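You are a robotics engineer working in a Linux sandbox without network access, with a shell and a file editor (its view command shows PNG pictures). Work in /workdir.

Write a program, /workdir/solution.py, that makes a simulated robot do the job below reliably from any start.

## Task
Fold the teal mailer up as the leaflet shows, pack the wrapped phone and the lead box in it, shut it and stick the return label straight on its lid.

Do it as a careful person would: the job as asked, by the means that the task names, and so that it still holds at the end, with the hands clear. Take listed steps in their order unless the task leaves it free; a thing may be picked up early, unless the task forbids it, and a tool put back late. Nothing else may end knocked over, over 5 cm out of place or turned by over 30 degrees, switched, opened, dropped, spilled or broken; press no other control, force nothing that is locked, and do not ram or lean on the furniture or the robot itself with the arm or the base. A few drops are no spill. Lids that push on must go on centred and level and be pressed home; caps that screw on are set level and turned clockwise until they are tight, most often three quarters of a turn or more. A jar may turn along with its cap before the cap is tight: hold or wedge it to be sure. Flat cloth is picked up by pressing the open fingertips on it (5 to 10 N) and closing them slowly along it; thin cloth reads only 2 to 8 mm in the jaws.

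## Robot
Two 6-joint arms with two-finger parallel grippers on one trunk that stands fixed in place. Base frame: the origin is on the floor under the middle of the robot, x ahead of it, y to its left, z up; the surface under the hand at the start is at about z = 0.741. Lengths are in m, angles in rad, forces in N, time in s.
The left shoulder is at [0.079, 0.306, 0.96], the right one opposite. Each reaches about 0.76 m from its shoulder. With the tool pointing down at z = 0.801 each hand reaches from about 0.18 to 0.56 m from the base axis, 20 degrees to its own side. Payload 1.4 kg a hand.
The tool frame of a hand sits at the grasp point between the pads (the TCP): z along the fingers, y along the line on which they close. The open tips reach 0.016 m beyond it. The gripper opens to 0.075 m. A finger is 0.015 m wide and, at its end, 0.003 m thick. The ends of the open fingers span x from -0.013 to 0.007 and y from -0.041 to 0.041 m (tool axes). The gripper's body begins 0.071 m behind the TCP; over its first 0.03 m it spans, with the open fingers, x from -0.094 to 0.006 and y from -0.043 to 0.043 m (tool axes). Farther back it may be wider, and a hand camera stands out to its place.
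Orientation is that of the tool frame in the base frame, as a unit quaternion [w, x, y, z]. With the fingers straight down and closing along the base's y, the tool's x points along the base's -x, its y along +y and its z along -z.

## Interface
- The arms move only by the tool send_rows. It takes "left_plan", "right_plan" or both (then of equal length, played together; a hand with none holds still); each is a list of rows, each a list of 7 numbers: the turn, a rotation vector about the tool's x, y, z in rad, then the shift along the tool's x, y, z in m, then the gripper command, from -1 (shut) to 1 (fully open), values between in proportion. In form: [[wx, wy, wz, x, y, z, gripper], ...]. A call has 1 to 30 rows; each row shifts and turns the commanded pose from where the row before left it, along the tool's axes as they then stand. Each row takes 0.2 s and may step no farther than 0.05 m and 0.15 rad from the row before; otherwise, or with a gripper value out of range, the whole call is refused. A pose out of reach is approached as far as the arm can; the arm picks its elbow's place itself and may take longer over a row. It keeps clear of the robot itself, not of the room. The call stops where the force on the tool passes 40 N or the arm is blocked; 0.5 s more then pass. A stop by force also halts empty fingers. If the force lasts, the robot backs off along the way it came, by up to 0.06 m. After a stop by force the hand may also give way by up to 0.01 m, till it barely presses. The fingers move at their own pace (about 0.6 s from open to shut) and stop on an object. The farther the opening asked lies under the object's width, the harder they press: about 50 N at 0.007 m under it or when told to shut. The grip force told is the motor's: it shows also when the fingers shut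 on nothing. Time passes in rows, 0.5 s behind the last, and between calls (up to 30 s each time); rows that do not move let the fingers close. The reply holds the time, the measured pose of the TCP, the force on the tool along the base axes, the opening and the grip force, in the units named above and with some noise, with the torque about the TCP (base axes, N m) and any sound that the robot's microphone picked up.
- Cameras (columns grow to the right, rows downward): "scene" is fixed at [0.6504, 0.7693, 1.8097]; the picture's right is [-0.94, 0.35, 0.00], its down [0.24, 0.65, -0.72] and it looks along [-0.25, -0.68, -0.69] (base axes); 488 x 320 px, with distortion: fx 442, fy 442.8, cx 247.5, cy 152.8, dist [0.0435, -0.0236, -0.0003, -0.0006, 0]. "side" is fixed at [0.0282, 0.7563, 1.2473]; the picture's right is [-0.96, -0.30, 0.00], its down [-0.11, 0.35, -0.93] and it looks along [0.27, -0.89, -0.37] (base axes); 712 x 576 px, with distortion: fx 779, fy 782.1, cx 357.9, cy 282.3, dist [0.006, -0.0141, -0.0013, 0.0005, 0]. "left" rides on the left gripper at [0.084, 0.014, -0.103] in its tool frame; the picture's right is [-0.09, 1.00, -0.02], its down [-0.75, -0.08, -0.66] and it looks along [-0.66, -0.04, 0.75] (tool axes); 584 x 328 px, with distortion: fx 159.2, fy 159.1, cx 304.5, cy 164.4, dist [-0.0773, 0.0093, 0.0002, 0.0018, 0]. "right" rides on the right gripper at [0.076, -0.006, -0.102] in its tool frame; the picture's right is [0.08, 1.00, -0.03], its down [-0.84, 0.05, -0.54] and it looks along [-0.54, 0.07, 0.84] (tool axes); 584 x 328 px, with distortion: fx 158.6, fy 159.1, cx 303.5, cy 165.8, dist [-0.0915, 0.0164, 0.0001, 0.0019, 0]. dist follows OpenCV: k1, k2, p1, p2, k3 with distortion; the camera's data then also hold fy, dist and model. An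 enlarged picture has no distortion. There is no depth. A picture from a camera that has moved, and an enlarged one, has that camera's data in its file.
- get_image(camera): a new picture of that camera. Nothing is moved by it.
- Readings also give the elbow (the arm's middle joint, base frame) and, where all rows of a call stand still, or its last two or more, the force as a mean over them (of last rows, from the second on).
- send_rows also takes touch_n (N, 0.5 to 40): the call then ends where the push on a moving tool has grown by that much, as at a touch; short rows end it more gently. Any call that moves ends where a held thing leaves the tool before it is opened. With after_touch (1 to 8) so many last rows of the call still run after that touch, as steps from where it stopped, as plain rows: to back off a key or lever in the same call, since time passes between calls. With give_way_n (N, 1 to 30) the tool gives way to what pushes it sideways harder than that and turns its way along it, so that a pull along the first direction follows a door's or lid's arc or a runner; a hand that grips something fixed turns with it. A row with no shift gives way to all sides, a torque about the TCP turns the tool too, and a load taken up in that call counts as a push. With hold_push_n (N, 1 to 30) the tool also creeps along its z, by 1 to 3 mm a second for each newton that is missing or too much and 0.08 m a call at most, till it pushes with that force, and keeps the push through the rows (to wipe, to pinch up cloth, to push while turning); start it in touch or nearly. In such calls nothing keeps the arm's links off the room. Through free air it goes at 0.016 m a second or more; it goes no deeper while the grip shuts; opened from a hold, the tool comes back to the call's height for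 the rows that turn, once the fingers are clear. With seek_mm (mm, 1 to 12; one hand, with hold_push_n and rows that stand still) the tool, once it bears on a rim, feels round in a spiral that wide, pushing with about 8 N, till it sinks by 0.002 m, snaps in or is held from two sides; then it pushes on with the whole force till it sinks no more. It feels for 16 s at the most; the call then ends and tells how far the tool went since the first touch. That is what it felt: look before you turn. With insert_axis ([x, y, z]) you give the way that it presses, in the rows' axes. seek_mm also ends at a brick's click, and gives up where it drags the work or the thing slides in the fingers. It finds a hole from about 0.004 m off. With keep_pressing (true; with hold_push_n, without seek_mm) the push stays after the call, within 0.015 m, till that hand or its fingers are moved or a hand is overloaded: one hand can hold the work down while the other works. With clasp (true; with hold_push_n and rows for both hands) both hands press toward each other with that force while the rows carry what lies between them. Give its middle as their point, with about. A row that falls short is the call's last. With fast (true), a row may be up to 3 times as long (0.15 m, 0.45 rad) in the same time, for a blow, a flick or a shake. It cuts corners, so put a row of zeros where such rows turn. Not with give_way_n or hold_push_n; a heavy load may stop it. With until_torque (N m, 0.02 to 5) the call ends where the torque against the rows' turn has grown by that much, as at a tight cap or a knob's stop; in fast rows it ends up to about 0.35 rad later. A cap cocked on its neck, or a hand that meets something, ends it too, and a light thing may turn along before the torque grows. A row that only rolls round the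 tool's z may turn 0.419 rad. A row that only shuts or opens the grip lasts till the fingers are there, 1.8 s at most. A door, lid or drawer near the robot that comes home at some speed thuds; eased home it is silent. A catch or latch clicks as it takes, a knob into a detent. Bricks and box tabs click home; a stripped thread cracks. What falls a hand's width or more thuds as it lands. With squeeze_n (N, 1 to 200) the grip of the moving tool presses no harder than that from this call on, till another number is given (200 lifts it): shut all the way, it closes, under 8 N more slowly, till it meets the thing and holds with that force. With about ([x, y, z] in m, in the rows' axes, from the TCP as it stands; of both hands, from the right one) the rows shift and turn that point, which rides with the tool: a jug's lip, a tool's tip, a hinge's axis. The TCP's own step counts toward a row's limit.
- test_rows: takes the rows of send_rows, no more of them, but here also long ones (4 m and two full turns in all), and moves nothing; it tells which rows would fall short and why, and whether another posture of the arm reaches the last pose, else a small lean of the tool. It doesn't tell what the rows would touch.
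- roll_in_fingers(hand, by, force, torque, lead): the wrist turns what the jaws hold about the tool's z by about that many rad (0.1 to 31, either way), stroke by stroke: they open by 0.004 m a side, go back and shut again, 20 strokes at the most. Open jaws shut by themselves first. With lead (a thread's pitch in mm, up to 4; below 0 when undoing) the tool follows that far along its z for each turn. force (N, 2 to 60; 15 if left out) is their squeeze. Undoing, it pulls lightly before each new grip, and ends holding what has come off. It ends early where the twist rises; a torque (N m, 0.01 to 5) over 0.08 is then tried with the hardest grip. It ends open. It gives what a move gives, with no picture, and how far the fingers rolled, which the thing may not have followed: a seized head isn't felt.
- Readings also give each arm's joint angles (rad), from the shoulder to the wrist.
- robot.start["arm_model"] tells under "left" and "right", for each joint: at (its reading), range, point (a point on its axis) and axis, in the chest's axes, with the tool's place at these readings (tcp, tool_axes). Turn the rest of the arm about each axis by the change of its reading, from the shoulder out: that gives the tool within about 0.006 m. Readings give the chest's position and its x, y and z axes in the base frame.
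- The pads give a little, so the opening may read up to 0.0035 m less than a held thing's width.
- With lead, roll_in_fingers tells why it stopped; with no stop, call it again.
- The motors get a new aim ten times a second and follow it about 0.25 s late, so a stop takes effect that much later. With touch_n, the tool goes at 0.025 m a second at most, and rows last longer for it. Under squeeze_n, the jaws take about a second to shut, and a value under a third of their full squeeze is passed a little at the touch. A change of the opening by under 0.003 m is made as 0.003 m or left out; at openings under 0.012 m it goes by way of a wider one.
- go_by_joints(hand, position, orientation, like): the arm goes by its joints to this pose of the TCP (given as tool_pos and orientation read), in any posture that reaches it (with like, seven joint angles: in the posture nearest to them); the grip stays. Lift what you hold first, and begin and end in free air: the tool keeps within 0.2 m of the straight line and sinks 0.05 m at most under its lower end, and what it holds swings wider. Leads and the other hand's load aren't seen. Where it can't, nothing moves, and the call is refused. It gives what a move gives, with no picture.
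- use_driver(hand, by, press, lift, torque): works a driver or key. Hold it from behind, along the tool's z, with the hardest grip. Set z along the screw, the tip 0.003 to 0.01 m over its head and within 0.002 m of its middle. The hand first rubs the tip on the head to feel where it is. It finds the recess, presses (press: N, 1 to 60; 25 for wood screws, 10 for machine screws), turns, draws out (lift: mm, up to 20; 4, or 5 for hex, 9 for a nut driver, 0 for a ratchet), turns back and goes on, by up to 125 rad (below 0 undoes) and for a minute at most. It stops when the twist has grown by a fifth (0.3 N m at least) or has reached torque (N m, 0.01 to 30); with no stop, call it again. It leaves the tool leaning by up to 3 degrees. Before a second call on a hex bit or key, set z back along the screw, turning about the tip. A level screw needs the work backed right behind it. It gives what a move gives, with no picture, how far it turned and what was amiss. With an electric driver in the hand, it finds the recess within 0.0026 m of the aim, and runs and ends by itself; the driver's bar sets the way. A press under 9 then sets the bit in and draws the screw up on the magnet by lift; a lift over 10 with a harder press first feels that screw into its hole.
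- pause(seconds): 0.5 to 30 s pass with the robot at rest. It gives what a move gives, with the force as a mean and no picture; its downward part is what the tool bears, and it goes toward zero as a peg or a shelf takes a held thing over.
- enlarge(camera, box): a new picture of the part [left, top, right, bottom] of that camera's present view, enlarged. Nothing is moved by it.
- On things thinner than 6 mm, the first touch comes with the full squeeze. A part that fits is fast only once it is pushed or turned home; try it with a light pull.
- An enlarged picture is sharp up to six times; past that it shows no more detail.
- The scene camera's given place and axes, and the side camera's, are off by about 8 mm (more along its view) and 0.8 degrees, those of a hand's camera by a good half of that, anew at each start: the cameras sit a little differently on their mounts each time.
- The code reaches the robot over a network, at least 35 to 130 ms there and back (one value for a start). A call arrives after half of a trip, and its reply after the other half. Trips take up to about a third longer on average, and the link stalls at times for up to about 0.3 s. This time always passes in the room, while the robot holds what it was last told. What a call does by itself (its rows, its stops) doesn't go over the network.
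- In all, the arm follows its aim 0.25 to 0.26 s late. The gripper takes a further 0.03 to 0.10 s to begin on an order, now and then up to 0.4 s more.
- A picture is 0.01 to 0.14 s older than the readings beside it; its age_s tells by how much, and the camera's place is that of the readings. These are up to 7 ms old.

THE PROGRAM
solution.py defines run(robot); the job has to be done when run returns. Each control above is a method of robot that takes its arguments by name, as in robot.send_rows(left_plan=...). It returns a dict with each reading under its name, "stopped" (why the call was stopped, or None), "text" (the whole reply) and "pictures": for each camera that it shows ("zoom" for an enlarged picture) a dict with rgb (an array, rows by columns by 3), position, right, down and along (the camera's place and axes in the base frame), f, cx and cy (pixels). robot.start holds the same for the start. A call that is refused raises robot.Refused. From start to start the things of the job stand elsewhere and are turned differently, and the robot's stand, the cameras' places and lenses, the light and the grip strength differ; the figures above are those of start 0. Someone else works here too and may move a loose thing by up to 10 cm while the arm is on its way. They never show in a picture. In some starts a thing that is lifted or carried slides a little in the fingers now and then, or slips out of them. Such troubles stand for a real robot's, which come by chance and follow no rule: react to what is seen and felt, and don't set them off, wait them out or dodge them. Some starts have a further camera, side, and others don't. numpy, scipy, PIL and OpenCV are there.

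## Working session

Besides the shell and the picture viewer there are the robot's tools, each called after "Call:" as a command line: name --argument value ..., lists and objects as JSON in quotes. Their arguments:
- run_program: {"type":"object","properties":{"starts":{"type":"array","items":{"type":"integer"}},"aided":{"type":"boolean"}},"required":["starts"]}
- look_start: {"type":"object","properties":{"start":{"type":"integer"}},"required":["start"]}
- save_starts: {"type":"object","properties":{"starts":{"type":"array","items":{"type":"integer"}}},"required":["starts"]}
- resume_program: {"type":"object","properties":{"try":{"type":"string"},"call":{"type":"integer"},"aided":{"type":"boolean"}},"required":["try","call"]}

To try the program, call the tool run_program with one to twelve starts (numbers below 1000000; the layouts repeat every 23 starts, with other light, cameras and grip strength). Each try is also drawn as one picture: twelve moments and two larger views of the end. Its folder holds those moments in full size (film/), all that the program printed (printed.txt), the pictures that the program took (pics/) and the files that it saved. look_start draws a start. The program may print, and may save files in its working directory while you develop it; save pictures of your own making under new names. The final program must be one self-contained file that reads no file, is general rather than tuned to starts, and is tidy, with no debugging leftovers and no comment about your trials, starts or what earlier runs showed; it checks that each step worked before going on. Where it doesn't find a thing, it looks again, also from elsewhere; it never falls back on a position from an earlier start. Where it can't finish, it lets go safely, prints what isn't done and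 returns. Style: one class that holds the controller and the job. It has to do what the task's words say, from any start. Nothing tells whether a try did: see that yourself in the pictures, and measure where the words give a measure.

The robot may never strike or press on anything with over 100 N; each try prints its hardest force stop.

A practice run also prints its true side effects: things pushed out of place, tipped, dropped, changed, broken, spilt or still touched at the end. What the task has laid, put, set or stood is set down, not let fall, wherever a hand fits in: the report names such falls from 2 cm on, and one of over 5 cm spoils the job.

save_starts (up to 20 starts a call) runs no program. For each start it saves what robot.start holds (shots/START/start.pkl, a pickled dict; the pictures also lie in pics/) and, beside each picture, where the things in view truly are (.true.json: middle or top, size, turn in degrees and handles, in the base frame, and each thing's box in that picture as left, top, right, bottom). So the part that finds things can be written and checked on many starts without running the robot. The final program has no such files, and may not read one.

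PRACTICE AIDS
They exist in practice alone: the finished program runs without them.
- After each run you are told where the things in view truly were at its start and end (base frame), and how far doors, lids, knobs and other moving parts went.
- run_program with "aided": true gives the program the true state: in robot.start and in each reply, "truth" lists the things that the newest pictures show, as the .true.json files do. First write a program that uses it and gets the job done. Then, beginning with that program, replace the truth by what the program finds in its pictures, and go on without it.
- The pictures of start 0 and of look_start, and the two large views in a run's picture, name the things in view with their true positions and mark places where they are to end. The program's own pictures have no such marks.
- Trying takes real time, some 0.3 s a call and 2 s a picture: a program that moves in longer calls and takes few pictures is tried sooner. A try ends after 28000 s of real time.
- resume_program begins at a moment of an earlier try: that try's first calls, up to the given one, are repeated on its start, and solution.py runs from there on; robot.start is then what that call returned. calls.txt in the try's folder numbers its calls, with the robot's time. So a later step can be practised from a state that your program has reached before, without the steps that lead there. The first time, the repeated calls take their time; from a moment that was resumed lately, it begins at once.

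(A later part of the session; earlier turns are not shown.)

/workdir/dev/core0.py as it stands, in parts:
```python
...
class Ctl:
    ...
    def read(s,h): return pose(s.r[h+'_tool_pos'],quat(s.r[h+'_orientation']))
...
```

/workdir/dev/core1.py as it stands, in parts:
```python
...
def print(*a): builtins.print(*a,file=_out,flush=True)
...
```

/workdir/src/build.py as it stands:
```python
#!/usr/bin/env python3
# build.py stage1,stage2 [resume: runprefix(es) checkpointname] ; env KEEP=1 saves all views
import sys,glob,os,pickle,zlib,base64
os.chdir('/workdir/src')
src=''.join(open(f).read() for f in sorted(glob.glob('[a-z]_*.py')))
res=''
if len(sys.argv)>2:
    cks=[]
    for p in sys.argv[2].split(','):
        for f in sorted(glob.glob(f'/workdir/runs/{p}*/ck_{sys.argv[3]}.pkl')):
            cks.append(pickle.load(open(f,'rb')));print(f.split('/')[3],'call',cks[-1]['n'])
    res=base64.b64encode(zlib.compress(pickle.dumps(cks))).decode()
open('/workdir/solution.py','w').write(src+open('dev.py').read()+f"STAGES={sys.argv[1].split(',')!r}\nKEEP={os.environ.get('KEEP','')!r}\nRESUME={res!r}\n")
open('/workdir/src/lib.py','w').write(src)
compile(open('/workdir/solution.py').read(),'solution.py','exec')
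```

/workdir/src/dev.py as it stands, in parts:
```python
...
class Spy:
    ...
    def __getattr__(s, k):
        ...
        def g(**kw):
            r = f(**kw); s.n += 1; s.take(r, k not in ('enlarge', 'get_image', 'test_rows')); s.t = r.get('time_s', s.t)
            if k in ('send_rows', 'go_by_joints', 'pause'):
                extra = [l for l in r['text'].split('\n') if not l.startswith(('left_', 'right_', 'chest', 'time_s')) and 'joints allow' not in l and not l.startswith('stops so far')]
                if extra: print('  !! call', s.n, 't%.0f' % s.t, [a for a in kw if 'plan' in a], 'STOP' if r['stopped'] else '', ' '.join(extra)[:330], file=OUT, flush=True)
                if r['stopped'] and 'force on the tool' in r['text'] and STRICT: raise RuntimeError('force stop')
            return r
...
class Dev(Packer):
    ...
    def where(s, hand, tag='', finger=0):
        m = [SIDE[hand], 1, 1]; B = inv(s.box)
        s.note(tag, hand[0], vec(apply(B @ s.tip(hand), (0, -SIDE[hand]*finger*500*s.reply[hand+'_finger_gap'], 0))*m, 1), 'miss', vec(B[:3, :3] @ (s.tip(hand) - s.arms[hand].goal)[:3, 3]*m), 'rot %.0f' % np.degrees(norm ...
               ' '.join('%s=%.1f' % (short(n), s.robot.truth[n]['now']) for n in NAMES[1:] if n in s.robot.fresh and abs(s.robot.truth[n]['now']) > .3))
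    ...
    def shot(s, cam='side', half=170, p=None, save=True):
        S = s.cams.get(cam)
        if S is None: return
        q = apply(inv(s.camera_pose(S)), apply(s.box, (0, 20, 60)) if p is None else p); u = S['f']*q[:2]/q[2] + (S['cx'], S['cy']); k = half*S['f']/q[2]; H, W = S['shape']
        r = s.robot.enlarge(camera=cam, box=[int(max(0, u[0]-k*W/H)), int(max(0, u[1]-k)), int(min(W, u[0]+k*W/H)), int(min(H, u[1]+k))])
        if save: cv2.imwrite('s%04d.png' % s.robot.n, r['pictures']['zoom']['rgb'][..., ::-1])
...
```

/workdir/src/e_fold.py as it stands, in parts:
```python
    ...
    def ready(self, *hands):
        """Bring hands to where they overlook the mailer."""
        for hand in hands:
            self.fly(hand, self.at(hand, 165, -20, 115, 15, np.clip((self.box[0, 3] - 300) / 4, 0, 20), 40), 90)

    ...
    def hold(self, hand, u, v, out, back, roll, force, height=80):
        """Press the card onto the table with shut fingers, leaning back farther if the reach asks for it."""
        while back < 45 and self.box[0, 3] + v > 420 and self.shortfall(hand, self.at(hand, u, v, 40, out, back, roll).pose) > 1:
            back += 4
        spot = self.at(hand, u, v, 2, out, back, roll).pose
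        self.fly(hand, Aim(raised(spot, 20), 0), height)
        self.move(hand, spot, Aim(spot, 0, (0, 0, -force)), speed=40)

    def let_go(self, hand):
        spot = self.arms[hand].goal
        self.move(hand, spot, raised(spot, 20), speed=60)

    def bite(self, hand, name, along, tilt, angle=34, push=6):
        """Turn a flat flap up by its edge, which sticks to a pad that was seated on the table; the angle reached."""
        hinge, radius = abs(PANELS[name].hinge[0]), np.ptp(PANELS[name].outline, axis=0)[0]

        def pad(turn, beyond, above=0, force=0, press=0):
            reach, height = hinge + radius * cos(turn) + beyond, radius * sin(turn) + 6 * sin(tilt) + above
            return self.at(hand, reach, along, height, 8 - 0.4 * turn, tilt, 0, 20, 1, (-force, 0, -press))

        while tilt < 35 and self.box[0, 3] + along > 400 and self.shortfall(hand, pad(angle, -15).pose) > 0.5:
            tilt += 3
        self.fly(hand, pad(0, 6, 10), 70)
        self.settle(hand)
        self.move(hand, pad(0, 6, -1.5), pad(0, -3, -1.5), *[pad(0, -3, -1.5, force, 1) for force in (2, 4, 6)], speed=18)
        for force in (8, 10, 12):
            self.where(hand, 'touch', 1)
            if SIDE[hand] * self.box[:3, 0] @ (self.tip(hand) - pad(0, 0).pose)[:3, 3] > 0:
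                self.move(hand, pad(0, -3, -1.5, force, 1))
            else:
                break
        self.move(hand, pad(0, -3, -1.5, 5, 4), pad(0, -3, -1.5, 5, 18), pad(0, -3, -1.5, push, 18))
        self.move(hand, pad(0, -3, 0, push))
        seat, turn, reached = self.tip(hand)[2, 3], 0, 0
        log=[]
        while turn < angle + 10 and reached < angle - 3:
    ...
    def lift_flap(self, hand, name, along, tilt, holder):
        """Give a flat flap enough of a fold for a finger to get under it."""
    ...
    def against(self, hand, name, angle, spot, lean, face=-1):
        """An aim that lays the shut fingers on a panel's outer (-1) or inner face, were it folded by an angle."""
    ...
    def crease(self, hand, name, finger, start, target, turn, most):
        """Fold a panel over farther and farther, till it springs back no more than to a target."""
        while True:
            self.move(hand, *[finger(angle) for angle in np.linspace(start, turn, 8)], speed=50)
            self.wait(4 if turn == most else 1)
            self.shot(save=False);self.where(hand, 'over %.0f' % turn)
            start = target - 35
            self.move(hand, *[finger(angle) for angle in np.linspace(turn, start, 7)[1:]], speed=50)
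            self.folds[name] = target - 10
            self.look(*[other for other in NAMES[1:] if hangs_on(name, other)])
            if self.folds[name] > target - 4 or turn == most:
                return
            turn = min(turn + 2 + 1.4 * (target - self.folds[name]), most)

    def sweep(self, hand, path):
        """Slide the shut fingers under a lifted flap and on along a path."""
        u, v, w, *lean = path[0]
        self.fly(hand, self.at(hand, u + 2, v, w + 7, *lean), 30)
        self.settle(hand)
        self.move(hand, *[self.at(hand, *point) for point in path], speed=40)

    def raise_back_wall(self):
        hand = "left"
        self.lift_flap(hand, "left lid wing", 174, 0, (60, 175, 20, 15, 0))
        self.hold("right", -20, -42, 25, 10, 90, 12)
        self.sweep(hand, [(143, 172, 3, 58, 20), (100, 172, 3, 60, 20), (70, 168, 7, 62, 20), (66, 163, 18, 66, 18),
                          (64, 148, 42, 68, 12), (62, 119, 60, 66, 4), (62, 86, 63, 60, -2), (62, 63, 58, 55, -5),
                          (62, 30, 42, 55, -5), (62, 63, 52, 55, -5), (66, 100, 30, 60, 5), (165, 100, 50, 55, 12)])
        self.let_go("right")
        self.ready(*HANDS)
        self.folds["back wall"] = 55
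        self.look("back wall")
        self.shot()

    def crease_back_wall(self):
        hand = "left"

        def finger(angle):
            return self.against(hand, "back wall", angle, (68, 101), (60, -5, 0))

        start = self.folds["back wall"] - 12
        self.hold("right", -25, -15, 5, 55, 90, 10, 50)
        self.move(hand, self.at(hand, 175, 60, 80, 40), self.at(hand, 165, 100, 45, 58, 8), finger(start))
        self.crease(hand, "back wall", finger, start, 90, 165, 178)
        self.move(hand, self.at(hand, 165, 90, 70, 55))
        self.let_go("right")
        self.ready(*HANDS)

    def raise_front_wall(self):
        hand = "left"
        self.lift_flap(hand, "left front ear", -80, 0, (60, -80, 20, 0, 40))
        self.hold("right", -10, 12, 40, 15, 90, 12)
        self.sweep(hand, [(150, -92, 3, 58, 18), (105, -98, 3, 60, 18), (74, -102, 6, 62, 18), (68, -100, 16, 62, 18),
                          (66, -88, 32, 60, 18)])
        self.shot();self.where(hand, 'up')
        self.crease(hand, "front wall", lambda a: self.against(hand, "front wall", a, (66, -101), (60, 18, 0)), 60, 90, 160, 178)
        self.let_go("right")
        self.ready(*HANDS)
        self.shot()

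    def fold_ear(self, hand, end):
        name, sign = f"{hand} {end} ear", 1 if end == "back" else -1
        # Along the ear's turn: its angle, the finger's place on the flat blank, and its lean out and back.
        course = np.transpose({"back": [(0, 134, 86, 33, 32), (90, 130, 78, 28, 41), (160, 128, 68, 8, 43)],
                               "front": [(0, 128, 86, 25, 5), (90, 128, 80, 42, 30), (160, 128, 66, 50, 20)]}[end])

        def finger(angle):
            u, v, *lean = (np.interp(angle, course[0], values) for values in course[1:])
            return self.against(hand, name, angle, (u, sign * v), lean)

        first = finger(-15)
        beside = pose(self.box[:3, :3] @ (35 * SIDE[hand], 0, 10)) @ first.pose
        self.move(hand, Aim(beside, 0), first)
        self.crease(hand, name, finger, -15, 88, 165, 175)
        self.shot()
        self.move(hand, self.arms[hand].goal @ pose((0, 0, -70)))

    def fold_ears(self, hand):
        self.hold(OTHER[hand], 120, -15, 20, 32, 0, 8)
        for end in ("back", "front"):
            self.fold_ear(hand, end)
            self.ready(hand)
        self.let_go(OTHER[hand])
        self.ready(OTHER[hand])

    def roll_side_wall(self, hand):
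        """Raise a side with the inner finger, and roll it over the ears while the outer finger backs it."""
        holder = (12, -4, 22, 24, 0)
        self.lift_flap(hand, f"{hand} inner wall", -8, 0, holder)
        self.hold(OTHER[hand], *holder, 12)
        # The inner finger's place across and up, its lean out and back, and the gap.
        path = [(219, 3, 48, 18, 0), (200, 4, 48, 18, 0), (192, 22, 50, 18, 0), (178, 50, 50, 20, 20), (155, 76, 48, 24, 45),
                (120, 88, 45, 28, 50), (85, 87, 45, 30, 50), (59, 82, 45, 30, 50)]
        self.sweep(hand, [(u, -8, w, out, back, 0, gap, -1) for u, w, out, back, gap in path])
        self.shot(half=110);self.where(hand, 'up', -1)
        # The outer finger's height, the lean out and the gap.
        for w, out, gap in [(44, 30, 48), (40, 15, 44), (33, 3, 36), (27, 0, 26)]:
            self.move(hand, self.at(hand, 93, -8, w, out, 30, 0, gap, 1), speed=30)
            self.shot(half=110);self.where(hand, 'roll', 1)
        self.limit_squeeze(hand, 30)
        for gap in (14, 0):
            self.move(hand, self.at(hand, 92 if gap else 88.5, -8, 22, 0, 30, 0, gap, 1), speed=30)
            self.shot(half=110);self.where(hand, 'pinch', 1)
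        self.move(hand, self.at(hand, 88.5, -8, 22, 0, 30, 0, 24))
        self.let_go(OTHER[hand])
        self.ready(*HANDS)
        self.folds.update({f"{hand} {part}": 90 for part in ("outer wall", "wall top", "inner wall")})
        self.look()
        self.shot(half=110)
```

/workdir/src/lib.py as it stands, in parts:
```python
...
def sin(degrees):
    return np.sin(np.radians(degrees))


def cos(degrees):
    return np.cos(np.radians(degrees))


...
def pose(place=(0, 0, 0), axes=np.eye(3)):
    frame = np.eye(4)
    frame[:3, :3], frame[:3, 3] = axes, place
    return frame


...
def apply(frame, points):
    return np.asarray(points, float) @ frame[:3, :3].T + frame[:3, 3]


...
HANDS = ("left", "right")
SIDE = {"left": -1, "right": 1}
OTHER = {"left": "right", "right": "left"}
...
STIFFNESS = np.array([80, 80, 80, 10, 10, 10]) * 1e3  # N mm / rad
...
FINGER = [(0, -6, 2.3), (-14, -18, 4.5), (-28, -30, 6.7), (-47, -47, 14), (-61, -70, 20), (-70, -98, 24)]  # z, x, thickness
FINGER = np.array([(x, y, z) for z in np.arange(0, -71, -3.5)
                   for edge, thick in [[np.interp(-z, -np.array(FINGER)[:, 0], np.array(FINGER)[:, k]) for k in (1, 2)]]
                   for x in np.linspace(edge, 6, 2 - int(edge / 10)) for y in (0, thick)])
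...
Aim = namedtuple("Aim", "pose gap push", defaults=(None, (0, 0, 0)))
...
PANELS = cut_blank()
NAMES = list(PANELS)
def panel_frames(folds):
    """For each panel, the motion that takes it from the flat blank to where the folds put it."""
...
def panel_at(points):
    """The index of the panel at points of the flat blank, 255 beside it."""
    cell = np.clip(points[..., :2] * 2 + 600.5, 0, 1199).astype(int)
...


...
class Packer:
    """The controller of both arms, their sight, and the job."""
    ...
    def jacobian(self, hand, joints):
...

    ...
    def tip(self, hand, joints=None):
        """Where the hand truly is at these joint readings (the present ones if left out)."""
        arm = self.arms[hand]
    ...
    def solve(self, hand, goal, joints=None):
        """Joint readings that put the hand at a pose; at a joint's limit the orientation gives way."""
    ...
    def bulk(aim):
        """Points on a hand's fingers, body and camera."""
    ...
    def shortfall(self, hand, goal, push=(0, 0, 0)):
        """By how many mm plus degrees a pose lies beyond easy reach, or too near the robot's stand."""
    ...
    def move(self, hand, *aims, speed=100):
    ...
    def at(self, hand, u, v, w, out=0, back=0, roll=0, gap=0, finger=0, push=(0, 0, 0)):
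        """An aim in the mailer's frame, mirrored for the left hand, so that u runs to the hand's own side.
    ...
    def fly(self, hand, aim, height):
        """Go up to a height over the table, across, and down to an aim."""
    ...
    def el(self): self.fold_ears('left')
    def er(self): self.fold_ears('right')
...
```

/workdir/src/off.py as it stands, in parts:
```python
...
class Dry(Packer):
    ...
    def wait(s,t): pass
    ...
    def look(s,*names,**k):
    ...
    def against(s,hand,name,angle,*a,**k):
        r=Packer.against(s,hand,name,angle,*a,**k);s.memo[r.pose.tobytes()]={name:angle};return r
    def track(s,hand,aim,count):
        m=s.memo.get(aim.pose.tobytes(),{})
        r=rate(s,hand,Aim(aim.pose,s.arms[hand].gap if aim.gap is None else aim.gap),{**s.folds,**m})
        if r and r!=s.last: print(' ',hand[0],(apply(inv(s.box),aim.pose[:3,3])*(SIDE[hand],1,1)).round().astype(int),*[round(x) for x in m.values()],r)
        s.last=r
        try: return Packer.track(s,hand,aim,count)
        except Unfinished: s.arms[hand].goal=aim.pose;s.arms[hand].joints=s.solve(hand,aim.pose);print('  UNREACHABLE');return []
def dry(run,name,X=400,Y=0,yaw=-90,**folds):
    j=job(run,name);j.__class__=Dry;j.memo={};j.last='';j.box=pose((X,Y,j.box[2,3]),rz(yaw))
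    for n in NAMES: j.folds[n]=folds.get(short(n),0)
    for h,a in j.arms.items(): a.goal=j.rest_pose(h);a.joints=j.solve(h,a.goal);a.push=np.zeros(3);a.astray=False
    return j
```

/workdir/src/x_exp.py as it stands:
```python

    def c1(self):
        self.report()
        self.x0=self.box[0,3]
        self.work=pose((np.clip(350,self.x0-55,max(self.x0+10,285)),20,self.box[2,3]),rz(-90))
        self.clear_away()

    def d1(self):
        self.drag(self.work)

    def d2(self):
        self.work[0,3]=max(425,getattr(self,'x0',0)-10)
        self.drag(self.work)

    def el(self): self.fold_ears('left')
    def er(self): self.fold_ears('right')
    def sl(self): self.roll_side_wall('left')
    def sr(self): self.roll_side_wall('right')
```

```bash
cd /workdir/src; python3 - <<'E'
e=open('e_fold.py').read()
old=e[e.index("    def bite("):e.index("        self.fly(hand, pad(0, 6, 10), 70)")]
e=e.replace(old,'''    def bite(self, hand, name, along, tilt, angle=34, push=6):
        """Turn a flat flap up by its edge, which sticks to a pad that was seated on the table; the angle reached."""
        axis, outward = int(name == "front wall"), self.box[:3, :2] @ PANELS[name].outward
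        hinge, radius = abs(PANELS[name].hinge[axis]), np.ptp(PANELS[name].outline, axis=0)[axis]

        def pad(turn, beyond, above=0, force=0, press=0):
            reach, lean = hinge + radius * cos(turn) + beyond, 8 - 0.4 * turn
            height = radius * sin(turn) + 6 * sin(tilt) + above
            if axis:
                return self.at(hand, along, -reach, height, tilt, lean, 90, 20, -1, (0, force, -press))
            return self.at(hand, reach, along, height, lean, tilt, 0, 20, 1, (-force, 0, -press))

        while tilt < 35 and pad(0, 0).pose[0, 3] > 400 and self.shortfall(hand, pad(angle, -15).pose) > 0.5:
            tilt += 3
''')
e=e.replace("if SIDE[hand] * self.box[:3, 0] @ (self.tip(hand)","if outward @ (self.tip(hand)").replace("self.where(hand, 'touch', 1)","self.where(hand, 'touch', 1 - 2 * axis)")
old=e[e.index("    def raise_front_wall("):e.index("    def roll_side_wall(")]
e=e.replace(old,'''    def raise_front_wall(self):
        hand = "left"
        self.lift_flap(hand, "front wall", 72, 20, (-45, 0, 40, 10, 90))
        self.hold("right", 0, 18, 40, 12, 90, 12)
        self.look()
        self.sweep(hand, [(60, -124, 5, 30, 25, 90), (60, -109, 7, 32, 25, 90), (60, -99, 23, 35, 25, 90),
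                          (60, -84, 36, 40, 20, 90)])
        self.shot();self.where(hand, 'up')
        self.crease(hand, "front wall", lambda a: self.against(hand, "front wall", a, (66, -100), (40, 20, 90)), 70, 90, 178, 178)
        self.let_go("right")
        self.ready(*HANDS)
        self.shot()

    def fold_ear(self, hand, end):
        name, sign = f"{hand} {end} ear", 1 if end == "back" else -1
        # Along the ear's turn: its angle, the finger's place on the flat blank, its lean out, and its roll.
        course = np.transpose([(10, 129, 84, 45, 0), (50, 124, 80, 42, 40), (90, 119, 74, 25, 85), (120, 120, 70, 10, 90),
                               (145, 126, 68, 5, 90)])

        def finger(angle):
            u, v, out, roll = (np.interp(angle, course[0], values) for values in course[1:])
            return self.against(hand, name, angle, (u, sign * v), (out, 13 + 8 * sign, roll))

        first = finger(-15)
        beside = pose(self.box[:3, :3] @ (35 * SIDE[hand], 0, 25)) @ first.pose
        self.move(hand, Aim(beside, 0), first)
        self.crease(hand, name, finger, -15, 84, 155, 165)
        self.shot()
        self.move(hand, self.arms[hand].goal @ pose((0, 0, -70)))

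    def fold_ears(self, hand):
        self.hold(OTHER[hand], 120, -5, 15, 10, 90, 8)
        self.look()
        for end in ("back", "front"):
            self.fold_ear(hand, end)
            self.ready(hand)
        self.let_go(OTHER[hand])
        self.ready(OTHER[hand])

''')
e=e.replace("self.wait(4 if turn == most else 1)","self.wait(3)").replace("finger, start, 90, 165, 178)","finger, start, 90, 178, 178)").replace("(62, 30, 42, 55, -5)","(62, 34, 45, 55, -5)")
open('e_fold.py','w').write(e)
d=open('dev.py').read()
d=d.replace("and 'joints allow' not in l and","and ('joints allow' not in l or 'reach' in l or 'lean' in l) and")
open('dev.py','w').write(d)
o=open('off.py').read()
o=o.replace("r=Packer.against(s,hand,name,angle,*a,**k);s.memo","r=Packer.against(s,hand,name,angle,*a,**k);i0=NAMES.index(name);p=apply(inv(s.box@panel_frames({**s.folds,name:angle})[i0]),s.bulk(r)[:2*len(FINGER)]);p=p[panel_at(p)==i0];s.touch[r.pose.tobytes()]=abs(p[p[:,2].argmax(),:2]).round();s.memo")
o=o.replace("{**s.folds,**m})\n","{**s.folds,**m},s.lim)\n").replace("*[round(x) for x in m.values()],r)","*[round(x) for x in m.values()],r,s.touch.get(aim.pose.tobytes(),''))").replace("j.memo={};","j.memo={};j.touch={};j.lim=8;j.note=lambda *a:0;")
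open('off.py','w').write(o)
E
./build.py c1 >/dev/null; ../dev/T <<'E'
print('front');j=dry('041_start14','d1',425,120,bw=84,lW=15);j.raise_front_wall()
print('ears');j.lim=24;j.el();j.lim=8;print('right');j.er()
E
```

```text
front
  r [-45   0   2] f/b-0 
  l [  72 -110    2] f/fw2 
  l [  72 -101    2] f/fw-1 OTHER12 
  l [  72 -101    3] f/fw0 OTHER11 
  l [  72 -100   11] OTHER6 
  l [ 72 -98  18] OTHER-1 
  l [ 72 -96  23] OTHER-5 
  l [ 72 -95  27] OTHER-8 
  l [ 72 -94  29] OTHER-7 
  l [ 72 -93  31] OTHER-7 ARMS110 
  l [ 72 -92  32] OTHER-8 ARMS109 
  l [ 72 -95  32] OTHER-6 ARMS110 
  l [  72 -115   26] OTHER16 
  r [-45   0   2] f/b-0 OTHER16 
  r [-45   0  22] OTHER16 
  r [ 0 18  2] f/b1 
  l [  60 -109    7] f/fw-3 
  l [ 66 -77  39] 70 f/fw1 [ 62. 113.]
  l [ 66 -40  41] 116 f/fw2 [71. 98.]
  l [ 66 -30  36] 132 f/fw1 [71. 99.]
  l [ 66 -22  28] 147 f/fw1 OTHER16 [ 71. 100.]
  l [ 66 -15  17] 163 f/fw1 OTHER10 [ 71. 101.]
  l [ 66 -12   7] 178 f/b3 f/fw1 OTHER8 [70. 98.]
  l [ 66 -17  21] 158 f/fw1 OTHER13 [ 71. 101.]
  l [ 66 -27  33] 137 f/fw1 OTHER19 [71. 99.]
  l [ 66 -40  41] 116 f/fw2 [71. 98.]
  l [ 66 -55  44] 96 f/fw1 [71. 97.]
  l [ 66 -89  31] 55 f/fw0 [ 62. 111.]
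  r [ 0 18  2] f/b1 
ears
  r [120  -5   2] f/row2 
  l [122  88  25] -15 f/lbe1 b/lW18 [139.  97.]
  l [131  65  27] 9 f/lbe1 [138.  96.]
  l [124  45  27] 34 f/lbe1 b/lW12 [138.  89.]
  l [110  31  26] 58 f/lbe1 f/lW-9 b/lW-2 [119.  83.]
  l [106  29  22] 82 f/lbe0 b/l14 b/tf20 b/lW10 [127.  99.]
  l [94 24 19] 106 f/lbe0 b/lW22 [128.  99.]
  l [76 23 17] 131 f/lbe1 [140.  93.]
  l [57 37 14] 155 f/lbe1 b/l21 OTHER8 [139.  80.]
  l [69 26 16] 137 f/lbe0 OTHER17 [138.  85.]
  l [86 23 18] 120 f/lbe-0 [134.  95.]
  l [97 25 20] 102 f/lbe0 b/lW21 [127. 101.]
  l [106  29  22] 84 f/lbe2 b/l17 b/tf23 b/lW12 [130. 102.]
  l [109  31  24] 67 f/lbe1 f/lW-4 b/lW-7 [122. 104.]
  l [115  35  26] 49 f/lbe1 f/lW-9 b/lW4 [128.  77.]
  l [122 -90  27] -15 f/lfe0 [137.  97.]
  l [126 -45  26] 34 f/lfe1 [139.  97.]
  l [114 -32  24] 58 f/lfe1 f/lW5 b/lW1 [128. 100.]
  l [105 -27  20] 82 f/lfe1 [118. 105.]
  l [ 84 -15  15] 131 f/lfe-0 [132.  97.]
  l [ 60 -28  13] 155 f/fw12 f/lfe-0 OTHER12 [132. 100.]
  l [ 78 -16  14] 137 f/lfe0 [137.  96.]
  l [ 96 -16  15] 120 f/lfe1 [125. 103.]
  l [110 -30  22] 67 f/lfe1 b/lW2 [125. 104.]
  l [118 -36  25] 49 f/lfe1 f/lW5 b/lW14 [131. 101.]
  r [120  -5   2] f/row2 
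right
  l [120  -5   2] f/lfe-0 f/low1 
  r [123  84  27] -15 f/rbe0 [137.  96.]
  r [130  62  28] 9 f/rbe1 [137.  97.]
  r [110  29  24] 58 f/rbe1 f/rW-9 b/rW-3 [119.  83.]
  r [107  27  20] 82 f/rbe1 b/l4 b/rW4 [126. 104.]
  r [95 22 17] 106 f/rbe0 [126. 100.]
  r [77 21 14] 131 f/rbe1 [139.  94.]
  r [57 35 13] 155 f/rbe1 OTHER8 [139.  80.]
  r [70 24 14] 137 f/rbe1 OTHER20 [140.  89.]
  r [89 20 15] 120 f/rbe1 [134.  99.]
  r [97 23 18] 102 f/rbe-0 [125. 101.]
  r [106  27  20] 84 f/rbe1 b/l8 [128. 103.]
  r [108  29  22] 67 f/rbe1 f/rW-6 b/rW-8 [120. 105.]
  r [115  33  25] 49 f/rbe1 f/rW-9 b/rW4 [128.  77.]
  r [122 -90  27] -15 f/rfe-0 [137.  97.]
  r [131 -64  28] 9 f/rfe0 [137.  95.]
  r [126 -45  26] 34 f/rfe1 [139.  97.]
  r [114 -32  24] 58 f/rfe1 b/rW6 [128. 100.]
  r [105 -27  20] 82 f/rfe1 [118. 105.]
  r [ 84 -15  15] 131 f/rfe-0 [132.  97.]
  r [ 60 -28  13] 155 f/rfe-1 OTHER12 [132. 100.]
  r [ 78 -16  14] 137 f/rfe0 [137.  96.]
  r [ 96 -16  15] 120 f/rfe1 [125. 103.]
  l [120  -5   2] f/lfe-0 f/low1 
```

```bash
cd /workdir/src; python3 - <<'E'
e=open('e_fold.py').read()
e=e.replace('"front wall", 72, 20, (-45, 0, 40, 10, 90))','"front wall", 66, 30, (-35, 20, 42, 10, 90))').replace('self.hold("right", 0, 18, 40, 12, 90, 12)','self.hold("right", 0, 22, 42, 10, 90, 12)')
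e=e.replace("(66, -100), (40, 20, 90))","(68, -98), (42, 20, 90))")
old=e[e.index("    def fold_ear("):e.index("    def roll_side_wall(")]
e=e.replace(old,'''    def fold_ear(self, hand, end):
        name, sign = f"{hand} {end} ear", 1 if end == "back" else -1
        # Along the ear's turn: its angle, the finger's place on the flat blank, and its lean out and back.
        course = np.transpose({"back": [(45, 127, 78, 35, 27), (90, 120, 73, 25, 23), (120, 120, 70, 10, 20), (145, 126, 68, 10, 20)],
                               "front": [(10, 127, 80, 42, 8), (90, 126, 74, 32, 5), (120, 124, 72, 18, 3), (145, 127, 72, 10, 0)]}[end])

        def finger(angle):
            u, v, out, back = (np.interp(angle, course[0], values) for values in course[1:])
            return self.against(hand, name, angle, (u, sign * v), (out, back, 90))

        def beside(aim, outward, upward):
            return Aim(pose(self.box[:3, :3] @ (outward * SIDE[hand], 0, upward)) @ aim.pose, 0)

        start = -15
        if end == "back":  # the lid's wing leaves room for only a narrow hand behind the ear
            swing = [self.against(hand, name, angle, (128, 84 - angle / 10), (50, 22, 0)) for angle in range(-15, 116, 26)]
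            self.move(hand, beside(swing[0], 40, 30), *swing, swing[3], beside(swing[2], 50, 25), speed=70)
            start = 35
        self.move(hand, beside(finger(start), 45, 40), finger(start))
        self.crease(hand, name, finger, start, 84, 152, 165)
        self.shot()
        self.move(hand, beside(Aim(self.arms[hand].goal), 50, 50))

    def fold_ears(self, hand):
        self.hold(OTHER[hand], 125, -5, 38, 10, 90, 8)
        self.look()
        for end in ("back", "front"):
            self.fold_ear(hand, end)
        self.let_go(OTHER[hand])
        self.ready(*HANDS)

''')
open('e_fold.py','w').write(e)
E
./build.py c1 >/dev/null; ../dev/T <<'E' | grep -v "^  [lr] [^f]* f/[a-z]*-\?[0-3] \(\[.*\]\)\?$"
print('front');j=dry('041_start14','d1',425,120,bw=84,lW=15);j.raise_front_wall()
print('ears');j.lim=24;j.el();print('right');j.er()
E
```

```text
front
  l [ 66 -98  19] OTHER20 
  l [ 66 -96  24] OTHER13 
  l [ 66 -95  28] OTHER9 
  l [ 66 -94  30] OTHER7 
  l [ 66 -93  32] OTHER5 
  l [ 66 -92  33] OTHER3 
  l [ 66 -95  33] OTHER6 
  l [ 68 -17  17] 163 f/fw2 OTHER19 [73. 99.]
  l [ 68 -14   7] 178 f/b3 f/fw2 OTHER17 [72. 96.]
ears
  l [121  89  26] -15 f/lbe1 b/lW23 [139.  97.]
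  l [93 19 23] 89 f/lbe3 b/lW18 [134.  75.]
  l [74 21 20] 115 f/lbe2 f/lW3 b/lW-1 [123.  76.]
  l [131  51  23] 35 f/lbe1 b/lW7 [128. 100.]
  l [126  40  23] 52 f/lbe0 b/lW17 [131.  99.]
  l [119  33  22] 68 f/lbe2 b/lW21 [134. 100.]
  l [107  27  21] 85 f/lbe1 b/lW23 [136.  98.]
  l [97 24 19] 102 f/lbe0 b/lW23 [129. 100.]
  l [58 35 14] 152 f/lbe1 b/l21 b/lW21 [138.  82.]
  l [97 24 19] 100 f/lbe0 b/lW23 [128. 100.]
  l [109  28  21] 83 f/lbe1 b/lW23 [135.  98.]
  l [118  33  22] 66 f/lbe0 b/lW21 [132.  97.]
  l [127  41  23] 49 f/lbe0 b/lW16 [131.  99.]
right
  r [93 17 20] 89 f/rbe1 b/rW18 [134.  75.]
  r [74 20 18] 115 f/rbe1 f/rW4 b/rW-1 [123.  76.]
  r [130  49  22] 35 f/rbe-0 b/rW13 [127. 100.]
  r [125  38  22] 52 f/rbe1 b/rW23 [130. 100.]
  r [72 23 14] 135 f/rbe1 b/fw24 [140.  94.]
  r [59 33 13] 152 f/b11 f/rbe1 b/l16 b/rW16 [140.  86.]
  r [126  39  22] 49 f/rbe1 b/rW22 [130. 100.]
```

```bash
cd /workdir/src; sed -i 's/8 - 0.4 \* turn/8 - 0.4 * turn * (1 - axis)/; s/(50, 22, 0)) for angle in range(-15, 116, 26)/(50, 26, 0)) for angle in range(-15, 111, 25)/' e_fold.py; ./build.py raise_front_wall,el,er,sl 043_start14 crease_back_wall
```

```text
043_start14 call 172
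```

Call:
resume_program --try "043_start14" --call 172 --aided true

```text
start 14: the program ran to its end; ended at 369 s after 53 calls; force stops 0; side effects: none; picture: runs/044_start14/film.png
truly, at the start (base frame, m): teal mailer middle [0.36, -0.04, 0.737], turned -100.0 degrees; wrapped phone middle [0.601, 0.161, 0.744], turned -140.0 degrees; teal mailer inside top [0.364, -0.041, 0.738], turned -100.0 degrees; lead box middle [0.392, 0.243, 0.745], turned -154.0 degrees; return label middle [0.521, -0.296, 0.811], turned -110.0 degrees; teal mailer left front ear middle [0.297, 0.085, 0.737], turned to -0.0 degrees (shut 90.0, open 0.0); teal mailer right outer wall middle [0.339, -0.159, 0.737], turned to -0.0 degrees (shut 90.0, open 0.0); teal mailer right front ear middle [0.258, -0.137, 0.737], turned to -0.0 degrees (shut 90.0, open 0.0); teal mailer left wall top middle [0.386, 0.109, 0.737], turned to 0.0 degrees (shut 90.0, open 0.0); teal mailer right wall top middle [0.334, -0.189, 0.737], turned to 0.0 degrees (shut 90.0, open 0.0); teal mailer left outer wall middle [0.381, 0.078, 0.737], turned to -0.0 degrees (shut 90.0, open 0.0); teal mailer left inner wall middle [0.391, 0.139, 0.737], turned to 0.0 degrees (shut 90.0, open 0.0); teal mailer front wall middle [0.277, -0.026, 0.737], turned to 0.0 degrees (shut 90.0, open 0.0); teal mailer right inner wall middle [0.329, -0.22, 0.737], turned to 0.0 degrees (shut 90.0, open 0.0); teal mailer right back ear middle [0.423, -0.166, 0.737], turned to 0.0 degrees (shut 90.0, open 0.0); teal mailer back wall middle [0.444, -0.055, 0.737], turned to -0.0 degrees (shut 90.0, open 0.0)
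truly, at the end (base frame, m): teal mailer middle [0.423, 0.023, 0.737], turned -93.0 degrees; wrapped phone middle [0.397, 0.386, 0.744], turned -90.0 degrees; teal mailer inside top [0.427, 0.023, 0.738], turned -93.0 degrees; lead box middle [0.302, 0.378, 0.745], turned -90.0 degrees; return label middle [0.521, -0.296, 0.811], turned -110.0 degrees; teal mailer left lid wing middle [0.496, 0.123, 0.851], turned to 14.9 degrees (shut 90.0, open 0.0); teal mailer right lid wing middle [0.489, -0.085, 0.85], turned to 0.1 degrees (shut 90.0, open 0.0); teal mailer left inner wall middle [0.434, 0.205, 0.737], turned to -0.0 degrees (shut 90.0, open 0.0); teal mailer left wall top middle [0.432, 0.174, 0.737], turned to 0.2 degrees (shut 90.0, open 0.0); teal mailer right inner wall middle [0.412, -0.159, 0.737], turned to -0.0 degrees (shut 90.0, open 0.0); teal mailer right wall top middle [0.414, -0.128, 0.737], turned to 0.2 degrees (shut 90.0, open 0.0); teal mailer left outer wall middle [0.43, 0.143, 0.737], turned to 0.0 degrees (shut 90.0, open 0.0); teal mailer right outer wall middle [0.416, -0.096, 0.737], turned to 0.0 degrees (shut 90.0, open 0.0); teal mailer right back ear middle [0.477, -0.093, 0.764], turned to -1.1 degrees (shut 90.0, open 0.0); teal mailer left back ear middle [0.49, 0.133, 0.764], turned to -1.1 degrees (shut 90.0, open 0.0); teal mailer left front ear middle [0.346, 0.141, 0.737], turned to 0.0 degrees (shut 90.0, open 0.0)
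truly, parts that move: teal mailer left front ear turns from 90 (shut) to 0 (open) degrees: -0 at the start, -0 to -0 on the way, 0 at the end; teal mailer right outer wall turns from 90 (shut) to 0 (open) degrees: -0 at the start, -0 to 0.1 on the way, 0 at the end; teal mailer right front ear turns from 90 (shut) to 0 (open) degrees: -0 at the start, -0 to -0 on the way, 0 at the end; teal mailer left wall top turns from 90 (shut) to 0 (open) degrees: 0 at the start, 0 to 0.2 on the way, 0.2 at the end; teal mailer right wall top turns from 90 (shut) to 0 (open) degrees: 0 at the start, 0 to 0.2 on the way, 0.2 at the end; teal mailer left outer wall turns from 90 (shut) to 0 (open) degrees: -0 at the start, -0 to 0.1 on the way, 0 at the end; teal mailer left inner wall turns from 90 (shut) to 0 (open) degrees: 0 at the start, 0 to 0 on the way, -0 at the end; teal mailer front wall turns from 90 (shut) to 0 (open) degrees: 0 at the start, 0 to 1.3 on the way, 0 at the end
```

```bash
cd /workdir; dev/L 90
```

```text
# 044_start14
[180 t292 c1] touch l (58.4,-69.3,17.9) miss (-7,41,18) rot 8 F (0,-3,2) gap 20.0 bw=83.1 lbe=-1.1 lW=14.9 rbe=-1.1
[184 t298 c1] 30 8:12 52 0.0
[190 t308 c1] look 577 0.78 [424.  20.] -91.6 err [-0.  1.] 0.4 tilt 0 bw=84 lW=12(15)
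[198 t324 c1] touch l (69.9,-118.3,3.4) miss (4,-8,2) rot 2 F (3,-9,9) gap 20.3 bw=82.9 lbe=-1.1 lW=14.9 rbe=-1.1
[199 t325 c1] touch l (55.9,-54.3,24.1) miss (-10,56,24) rot 12 F (-1,-1,2) gap 20.0 bw=82.4 lbe=-1.1 lW=14.9 rbe=-1.1
[203 t330 c1] 30 8:11 52 0.0
[209 t340 c1] look 556 0.75 [426.  20.] -92.2 err [-0. -0.] -0.2 tilt 0 bw=83 lW=12(15)
[215 t354 c1] touch l (66.1,-107.1,3.6) miss (0,4,2) rot 0 F (1,-7,5) gap 20.3 bw=81.9 lbe=-1.1 lW=14.9 rbe=-1.1
[219 t359 c1] 30 8:10 50 0.0
[225 t369 c1] look 580 0.78 [428.  21.] -93.4 err [-0.  0.] -0.4 tilt 0 bw=82 lW=12(15)
[225 t369 c1] FAILED Unfinished('the front wall could not be lifted') [('raise_front_wall', 1052), ('lift_flap', 991)]
```

View /workdir/view/a.png

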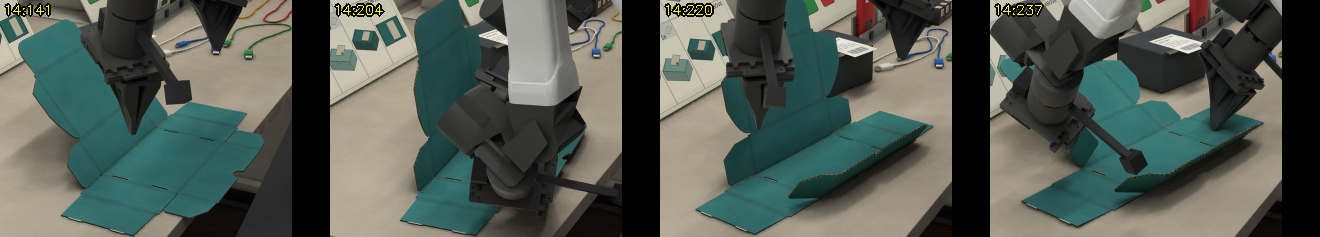

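```bash
cd /workdir; dev/T <<'E'
def sl(j,h,a,d):
    q=j.solve(h,a.pose);J=j.jacobian(h,q)[:3];C=J@np.diag(1/STIFFNESS)@J.T;D=j.box[:3,:3]@d;x=C@D
    return '%.0f/%.1f'%(np.degrees(np.arctan2(x[2],x@D)),x@D)+('!' if j.shortfall(h,a.pose,6*D)>1 else '')
for X,Y in ((425,20),(425,120),(520,-30)):
    j=dry('041_start14','d1',X,Y);print(X,Y)
    for h in HANDS:
        for tilt in (0,15,30): print(' front',h,tilt,[sl(j,h,j.at(h,66,-114,0,tilt,lean,90,20,-1),(0,1,0)) for lean in (8,0,-8,-16)])
    for h in HANDS: print(' side',h,[sl(j,h,j.at(h,210,-8,0,lean,0,0,20,1),(-SIDE[h],0,0)) for lean in (8,0,-8,-16)])
for X,Y,t in ((285,20,0),(350,20,9),(350,-60,15),(436,0,30)):
    j=dry('041_start14','d1',X,Y);print('wing',X,Y,[sl(j,'left',j.at('left',132,174,0,lean,t,0,20,1),(1,0,0)) for lean in (8,0,-8,-16)])
E
```

```text
425 20
 front left 0 ['13/6.9', '7/7.3', '1/7.5', '-5/7.3']
 front left 15 ['17/7.9', '11/8.3', '5/8.4', '-1/8.1']
 front left 30 ['19/8.5', '13/8.8', '8/8.8', '2/8.4']
 front right 0 ['12/6.6', '6/7.0', '0/7.1', '-5/7.0']
 front right 15 ['16/7.4', '11/7.8', '5/7.9', '-1/7.7']
 front right 30 ['19/8.1', '14/8.4', '8/8.4', '2/8.1']
 side left ['8/5.0', '3/5.3', '-2/5.4', '-7/5.4']
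 side right ['10/5.2', '5/5.5', '0/5.7', '-5/5.8']
425 120
 front left 0 ['12/8.2', '6/8.5', '0/8.6', '-6/8.3']
 front left 15 ['15/9.4', '9/9.6', '3/9.5', '-3/9.0']
 front left 30 ['15/9.8', '10/9.8', '4/9.5', '-2/9.0']
 front right 0 ['11/6.4', '6/6.8', '1/6.9', '-5/6.7']
 front right 15 ['16/7.0', '11/7.4', '6/7.5', '0/7.3']
 front right 30 ['20/7.4', '15/7.8', '10/7.9', '4/7.7']
 side left ['4/5.1', '-0/5.1', '-5/5.0', '-10/4.9']
 side right ['13/5.9', '7/6.3', '2/6.5', '-3/6.5']
520 -30
 front left 0 ['15/7.4', '9/7.6', '3/7.6', '-3/7.2']
 front left 15 ['19/8.2', '13/8.5', '7/8.4', '1/8.0']
 front left 30 ['21/8.7', '16/8.9', '10/8.7', '4/8.2']
 front right 0 ['15/7.8', '9/8.0', '2/7.9', '-4/7.5']
 front right 15 ['18/8.7', '12/8.9', '6/8.7', '-1/8.2']
 front right 30 ['19/9.1', '14/9.2', '8/8.9', '2/8.3']
 side left ['8/6.1', '4/6.3', '-1/6.4', '-5/6.3!']
 side right ['7/5.9', '3/6.1', '-1/6.2', '-5/6.1']
wing 285 20 ['9/5.7', '5/6.0', '0/6.2', '-5/6.2']
wing 350 20 ['10/6.4', '6/6.7', '2/6.8', '-2/6.8']
wing 350 -60 ['14/6.9', '10/7.3', '5/7.4', '1/7.3!']
wing 436 0 ['12/7.6', '10/7.8', '7/8.0', '4/7.9']
```

```bash
cd /workdir/src; python3 - <<'E'
e=open('e_fold.py').read()
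e=e.replace("8 - 0.4 * turn * (1 - axis)","(-2 - 0.2 * turn, -8)[axis]")
e=e.replace('''        self.lift_flap(hand, "front wall", 66, 30, (-35, 20, 42, 10, 90))\n''','')
open('e_fold.py','w').write(e)
open('x_exp.py','a').write('''    def fb(self):
        self.lift_flap("right" if self.box[1, 3] > 0 else "left", "front wall", 30, 10, (-25, 42, 42, -5, 90))
''')
E
./build.py c1 >/dev/null; ../dev/T <<'E' | grep -v "^  [lr] [^f]* f/[a-z]*-\?[0-3] \(\[.*\]\)\?$"
for X,Y in ((425,20),(425,120),(425,-20),(515,-20),(515,40)):
    print(X,Y);j=dry('041_start14','d1',X,Y,bw=50,lW=15);j.fb()
E
./build.py fb,crease_back_wall,raise_front_wall,el,er,sl 043_start14 d2
```

```text
425 20
  l [-25  42  22] c/lbe7 
  l [-25  42   2] f/b-1 c/lbe-2 
  r [  30 -110   70] ARMS108 
  r [ 30 -95  24] ARMS109 
  r [ 30 -94  26] ARMS108 
  r [ 30 -93  28] ARMS107 
  r [ 30 -96  28] ARMS109 
  l [-25  42   2] f/b-1 c/lbe-2 
  l [-25  42  22] c/lbe7 
425 120
  l [-25  42  22] c/lbe7 
  l [-25  42   2] f/b-1 c/lbe-2 
  r [  30 -110   70] ARMS94 
  r [ 30 -97  21] ARMS108 
  r [ 30 -95  24] ARMS106 
  r [ 30 -94  26] ARMS104 
  r [ 30 -93  28] ARMS103 
  r [ 30 -96  28] ARMS105 
  l [-25  42   2] f/b-1 c/lbe-2 
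  l [-25  42  22] c/lbe7 
425 -20
  r [-25  42  22] c/rbe7 
  r [-25  42   2] f/b-0 c/rbe-2 
  l [  30 -110   70] ARMS106 
  l [ 30 -95  24] ARMS108 
  l [ 30 -94  26] ARMS107 
  l [ 30 -93  28] ARMS106 
  l [ 30 -96  28] ARMS108 
  r [-25  42   2] f/b-0 c/rbe-2 
  r [-25  42  22] c/rbe7 
  l [  30 -116   90] ARMS109 
515 -20
  r [-25  42   2] f/b-0 c/rbe2 
  l [  30 -110   70] ARMS100 
  l [  30 -101   -2] f/fw-1 ARMS105 
  l [  30 -101   -2] f/fw-1 ARMS104 
  l [  30 -101    0] f/fw-0 ARMS105 
  l [  30 -100    8] ARMS108 
  l [ 30 -98  16] ARMS104 
  l [ 30 -97  21] ARMS101 
  l [ 30 -95  24] ARMS100 
  l [ 30 -94  26] ARMS99 
  l [ 30 -93  28] ARMS98 
  l [ 30 -93  28] ARMS99 
  l [ 30 -96  28] ARMS100 
  l [  30 -116   22] ARMS108 
  r [-25  42   2] f/b-0 c/rbe2 ARMS108 
  l [  30 -116   90] ARMS102 
  r [-25  42  90] REACH3 
515 40
  l [-25  42   2] f/b-1 c/lbe2 
  r [  30 -110   70] ARMS98 
  r [  30 -101   -2] f/fw-1 ARMS107 
  r [  30 -101    0] f/fw-0 ARMS107 
  r [  30 -100    8] ARMS108 
  r [ 30 -98  16] ARMS103 
  r [ 30 -97  21] ARMS101 
  r [ 30 -95  24] ARMS99 
  r [ 30 -94  26] ARMS98 
  r [ 30 -93  28] ARMS97 
  r [ 30 -96  28] ARMS99 
  r [  30 -116   22] ARMS107 
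  l [-25  42   2] f/b-1 c/lbe2 ARMS107 
043_start14 call 152
```

Call:
resume_program --try "043_start14" --call 152 --aided true

```text
start 14: the program ran to its end; ended at 331 s after 60 calls; force stops 0; side effects: none; picture: runs/045_start14/film.png
truly, at the start (base frame, m): teal mailer middle [0.36, -0.04, 0.737], turned -100.0 degrees; wrapped phone middle [0.601, 0.161, 0.744], turned -140.0 degrees; teal mailer inside top [0.364, -0.041, 0.738], turned -100.0 degrees; lead box middle [0.392, 0.243, 0.745], turned -154.0 degrees; return label middle [0.521, -0.296, 0.811], turned -110.0 degrees; teal mailer left front ear middle [0.297, 0.085, 0.737], turned to -0.0 degrees (shut 90.0, open 0.0); teal mailer right outer wall middle [0.339, -0.159, 0.737], turned to -0.0 degrees (shut 90.0, open 0.0); teal mailer right front ear middle [0.258, -0.137, 0.737], turned to -0.0 degrees (shut 90.0, open 0.0); teal mailer left wall top middle [0.386, 0.109, 0.737], turned to 0.0 degrees (shut 90.0, open 0.0); teal mailer right wall top middle [0.334, -0.189, 0.737], turned to 0.0 degrees (shut 90.0, open 0.0); teal mailer left outer wall middle [0.381, 0.078, 0.737], turned to -0.0 degrees (shut 90.0, open 0.0); teal mailer left inner wall middle [0.391, 0.139, 0.737], turned to 0.0 degrees (shut 90.0, open 0.0); teal mailer front wall middle [0.277, -0.026, 0.737], turned to 0.0 degrees (shut 90.0, open 0.0); teal mailer right inner wall middle [0.329, -0.22, 0.737], turned to 0.0 degrees (shut 90.0, open 0.0); teal mailer right back ear middle [0.423, -0.166, 0.737], turned to 0.0 degrees (shut 90.0, open 0.0); teal mailer back wall middle [0.444, -0.055, 0.737], turned to -0.0 degrees (shut 90.0, open 0.0)
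truly, at the end (base frame, m): teal mailer middle [0.418, 0.021, 0.737], turned -92.0 degrees; wrapped phone middle [0.397, 0.386, 0.744], turned -90.0 degrees; teal mailer inside top [0.422, 0.02, 0.738], turned -92.0 degrees; lead box middle [0.302, 0.378, 0.745], turned -90.0 degrees; return label middle [0.521, -0.296, 0.811], turned -110.0 degrees; teal mailer right inner wall middle [0.413, -0.162, 0.737], turned to -0.0 degrees (shut 90.0, open 0.0); teal mailer right wall top middle [0.414, -0.131, 0.737], turned to 0.2 degrees (shut 90.0, open 0.0); teal mailer left inner wall middle [0.422, 0.203, 0.737], turned to -0.0 degrees (shut 90.0, open 0.0); teal mailer left wall top middle [0.422, 0.172, 0.737], turned to 0.2 degrees (shut 90.0, open 0.0); teal mailer right outer wall middle [0.414, -0.099, 0.737], turned to 0.0 degrees (shut 90.0, open 0.0); teal mailer left outer wall middle [0.421, 0.14, 0.737], turned to 0.0 degrees (shut 90.0, open 0.0); teal mailer right front ear middle [0.331, -0.09, 0.737], turned to 0.0 degrees (shut 90.0, open 0.0); teal mailer left front ear middle [0.337, 0.136, 0.737], turned to 0.0 degrees (shut 90.0, open 0.0); teal mailer right back ear middle [0.49, -0.094, 0.756], turned to 0.1 degrees (shut 90.0, open 0.0); teal mailer left back ear middle [0.496, 0.132, 0.756], turned to 1.3 degrees (shut 90.0, open 0.0); teal mailer left lid wing middle [0.554, 0.12, 0.822], turned to 20.3 degrees (shut 90.0, open 0.0)
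truly, parts that move: teal mailer left front ear turns from 90 (shut) to 0 (open) degrees: -0 at the start, -0 to -0 on the way, 0 at the end; teal mailer right outer wall turns from 90 (shut) to 0 (open) degrees: -0 at the start, -0 to 0.1 on the way, 0 at the end; teal mailer right front ear turns from 90 (shut) to 0 (open) degrees: -0 at the start, -0 to -0 on the way, 0 at the end; teal mailer left wall top turns from 90 (shut) to 0 (open) degrees: 0 at the start, 0 to 0.2 on the way, 0.2 at the end; teal mailer right wall top turns from 90 (shut) to 0 (open) degrees: 0 at the start, 0 to 0.2 on the way, 0.2 at the end; teal mailer left outer wall turns from 90 (shut) to 0 (open) degrees: -0 at the start, -0 to 0.1 on the way, 0 at the end; teal mailer left inner wall turns from 90 (shut) to 0 (open) degrees: 0 at the start, 0 to 0 on the way, -0 at the end; teal mailer front wall turns from 90 (shut) to 0 (open) degrees: 0 at the start, 0 to 1.3 on the way, 0 at the end
```

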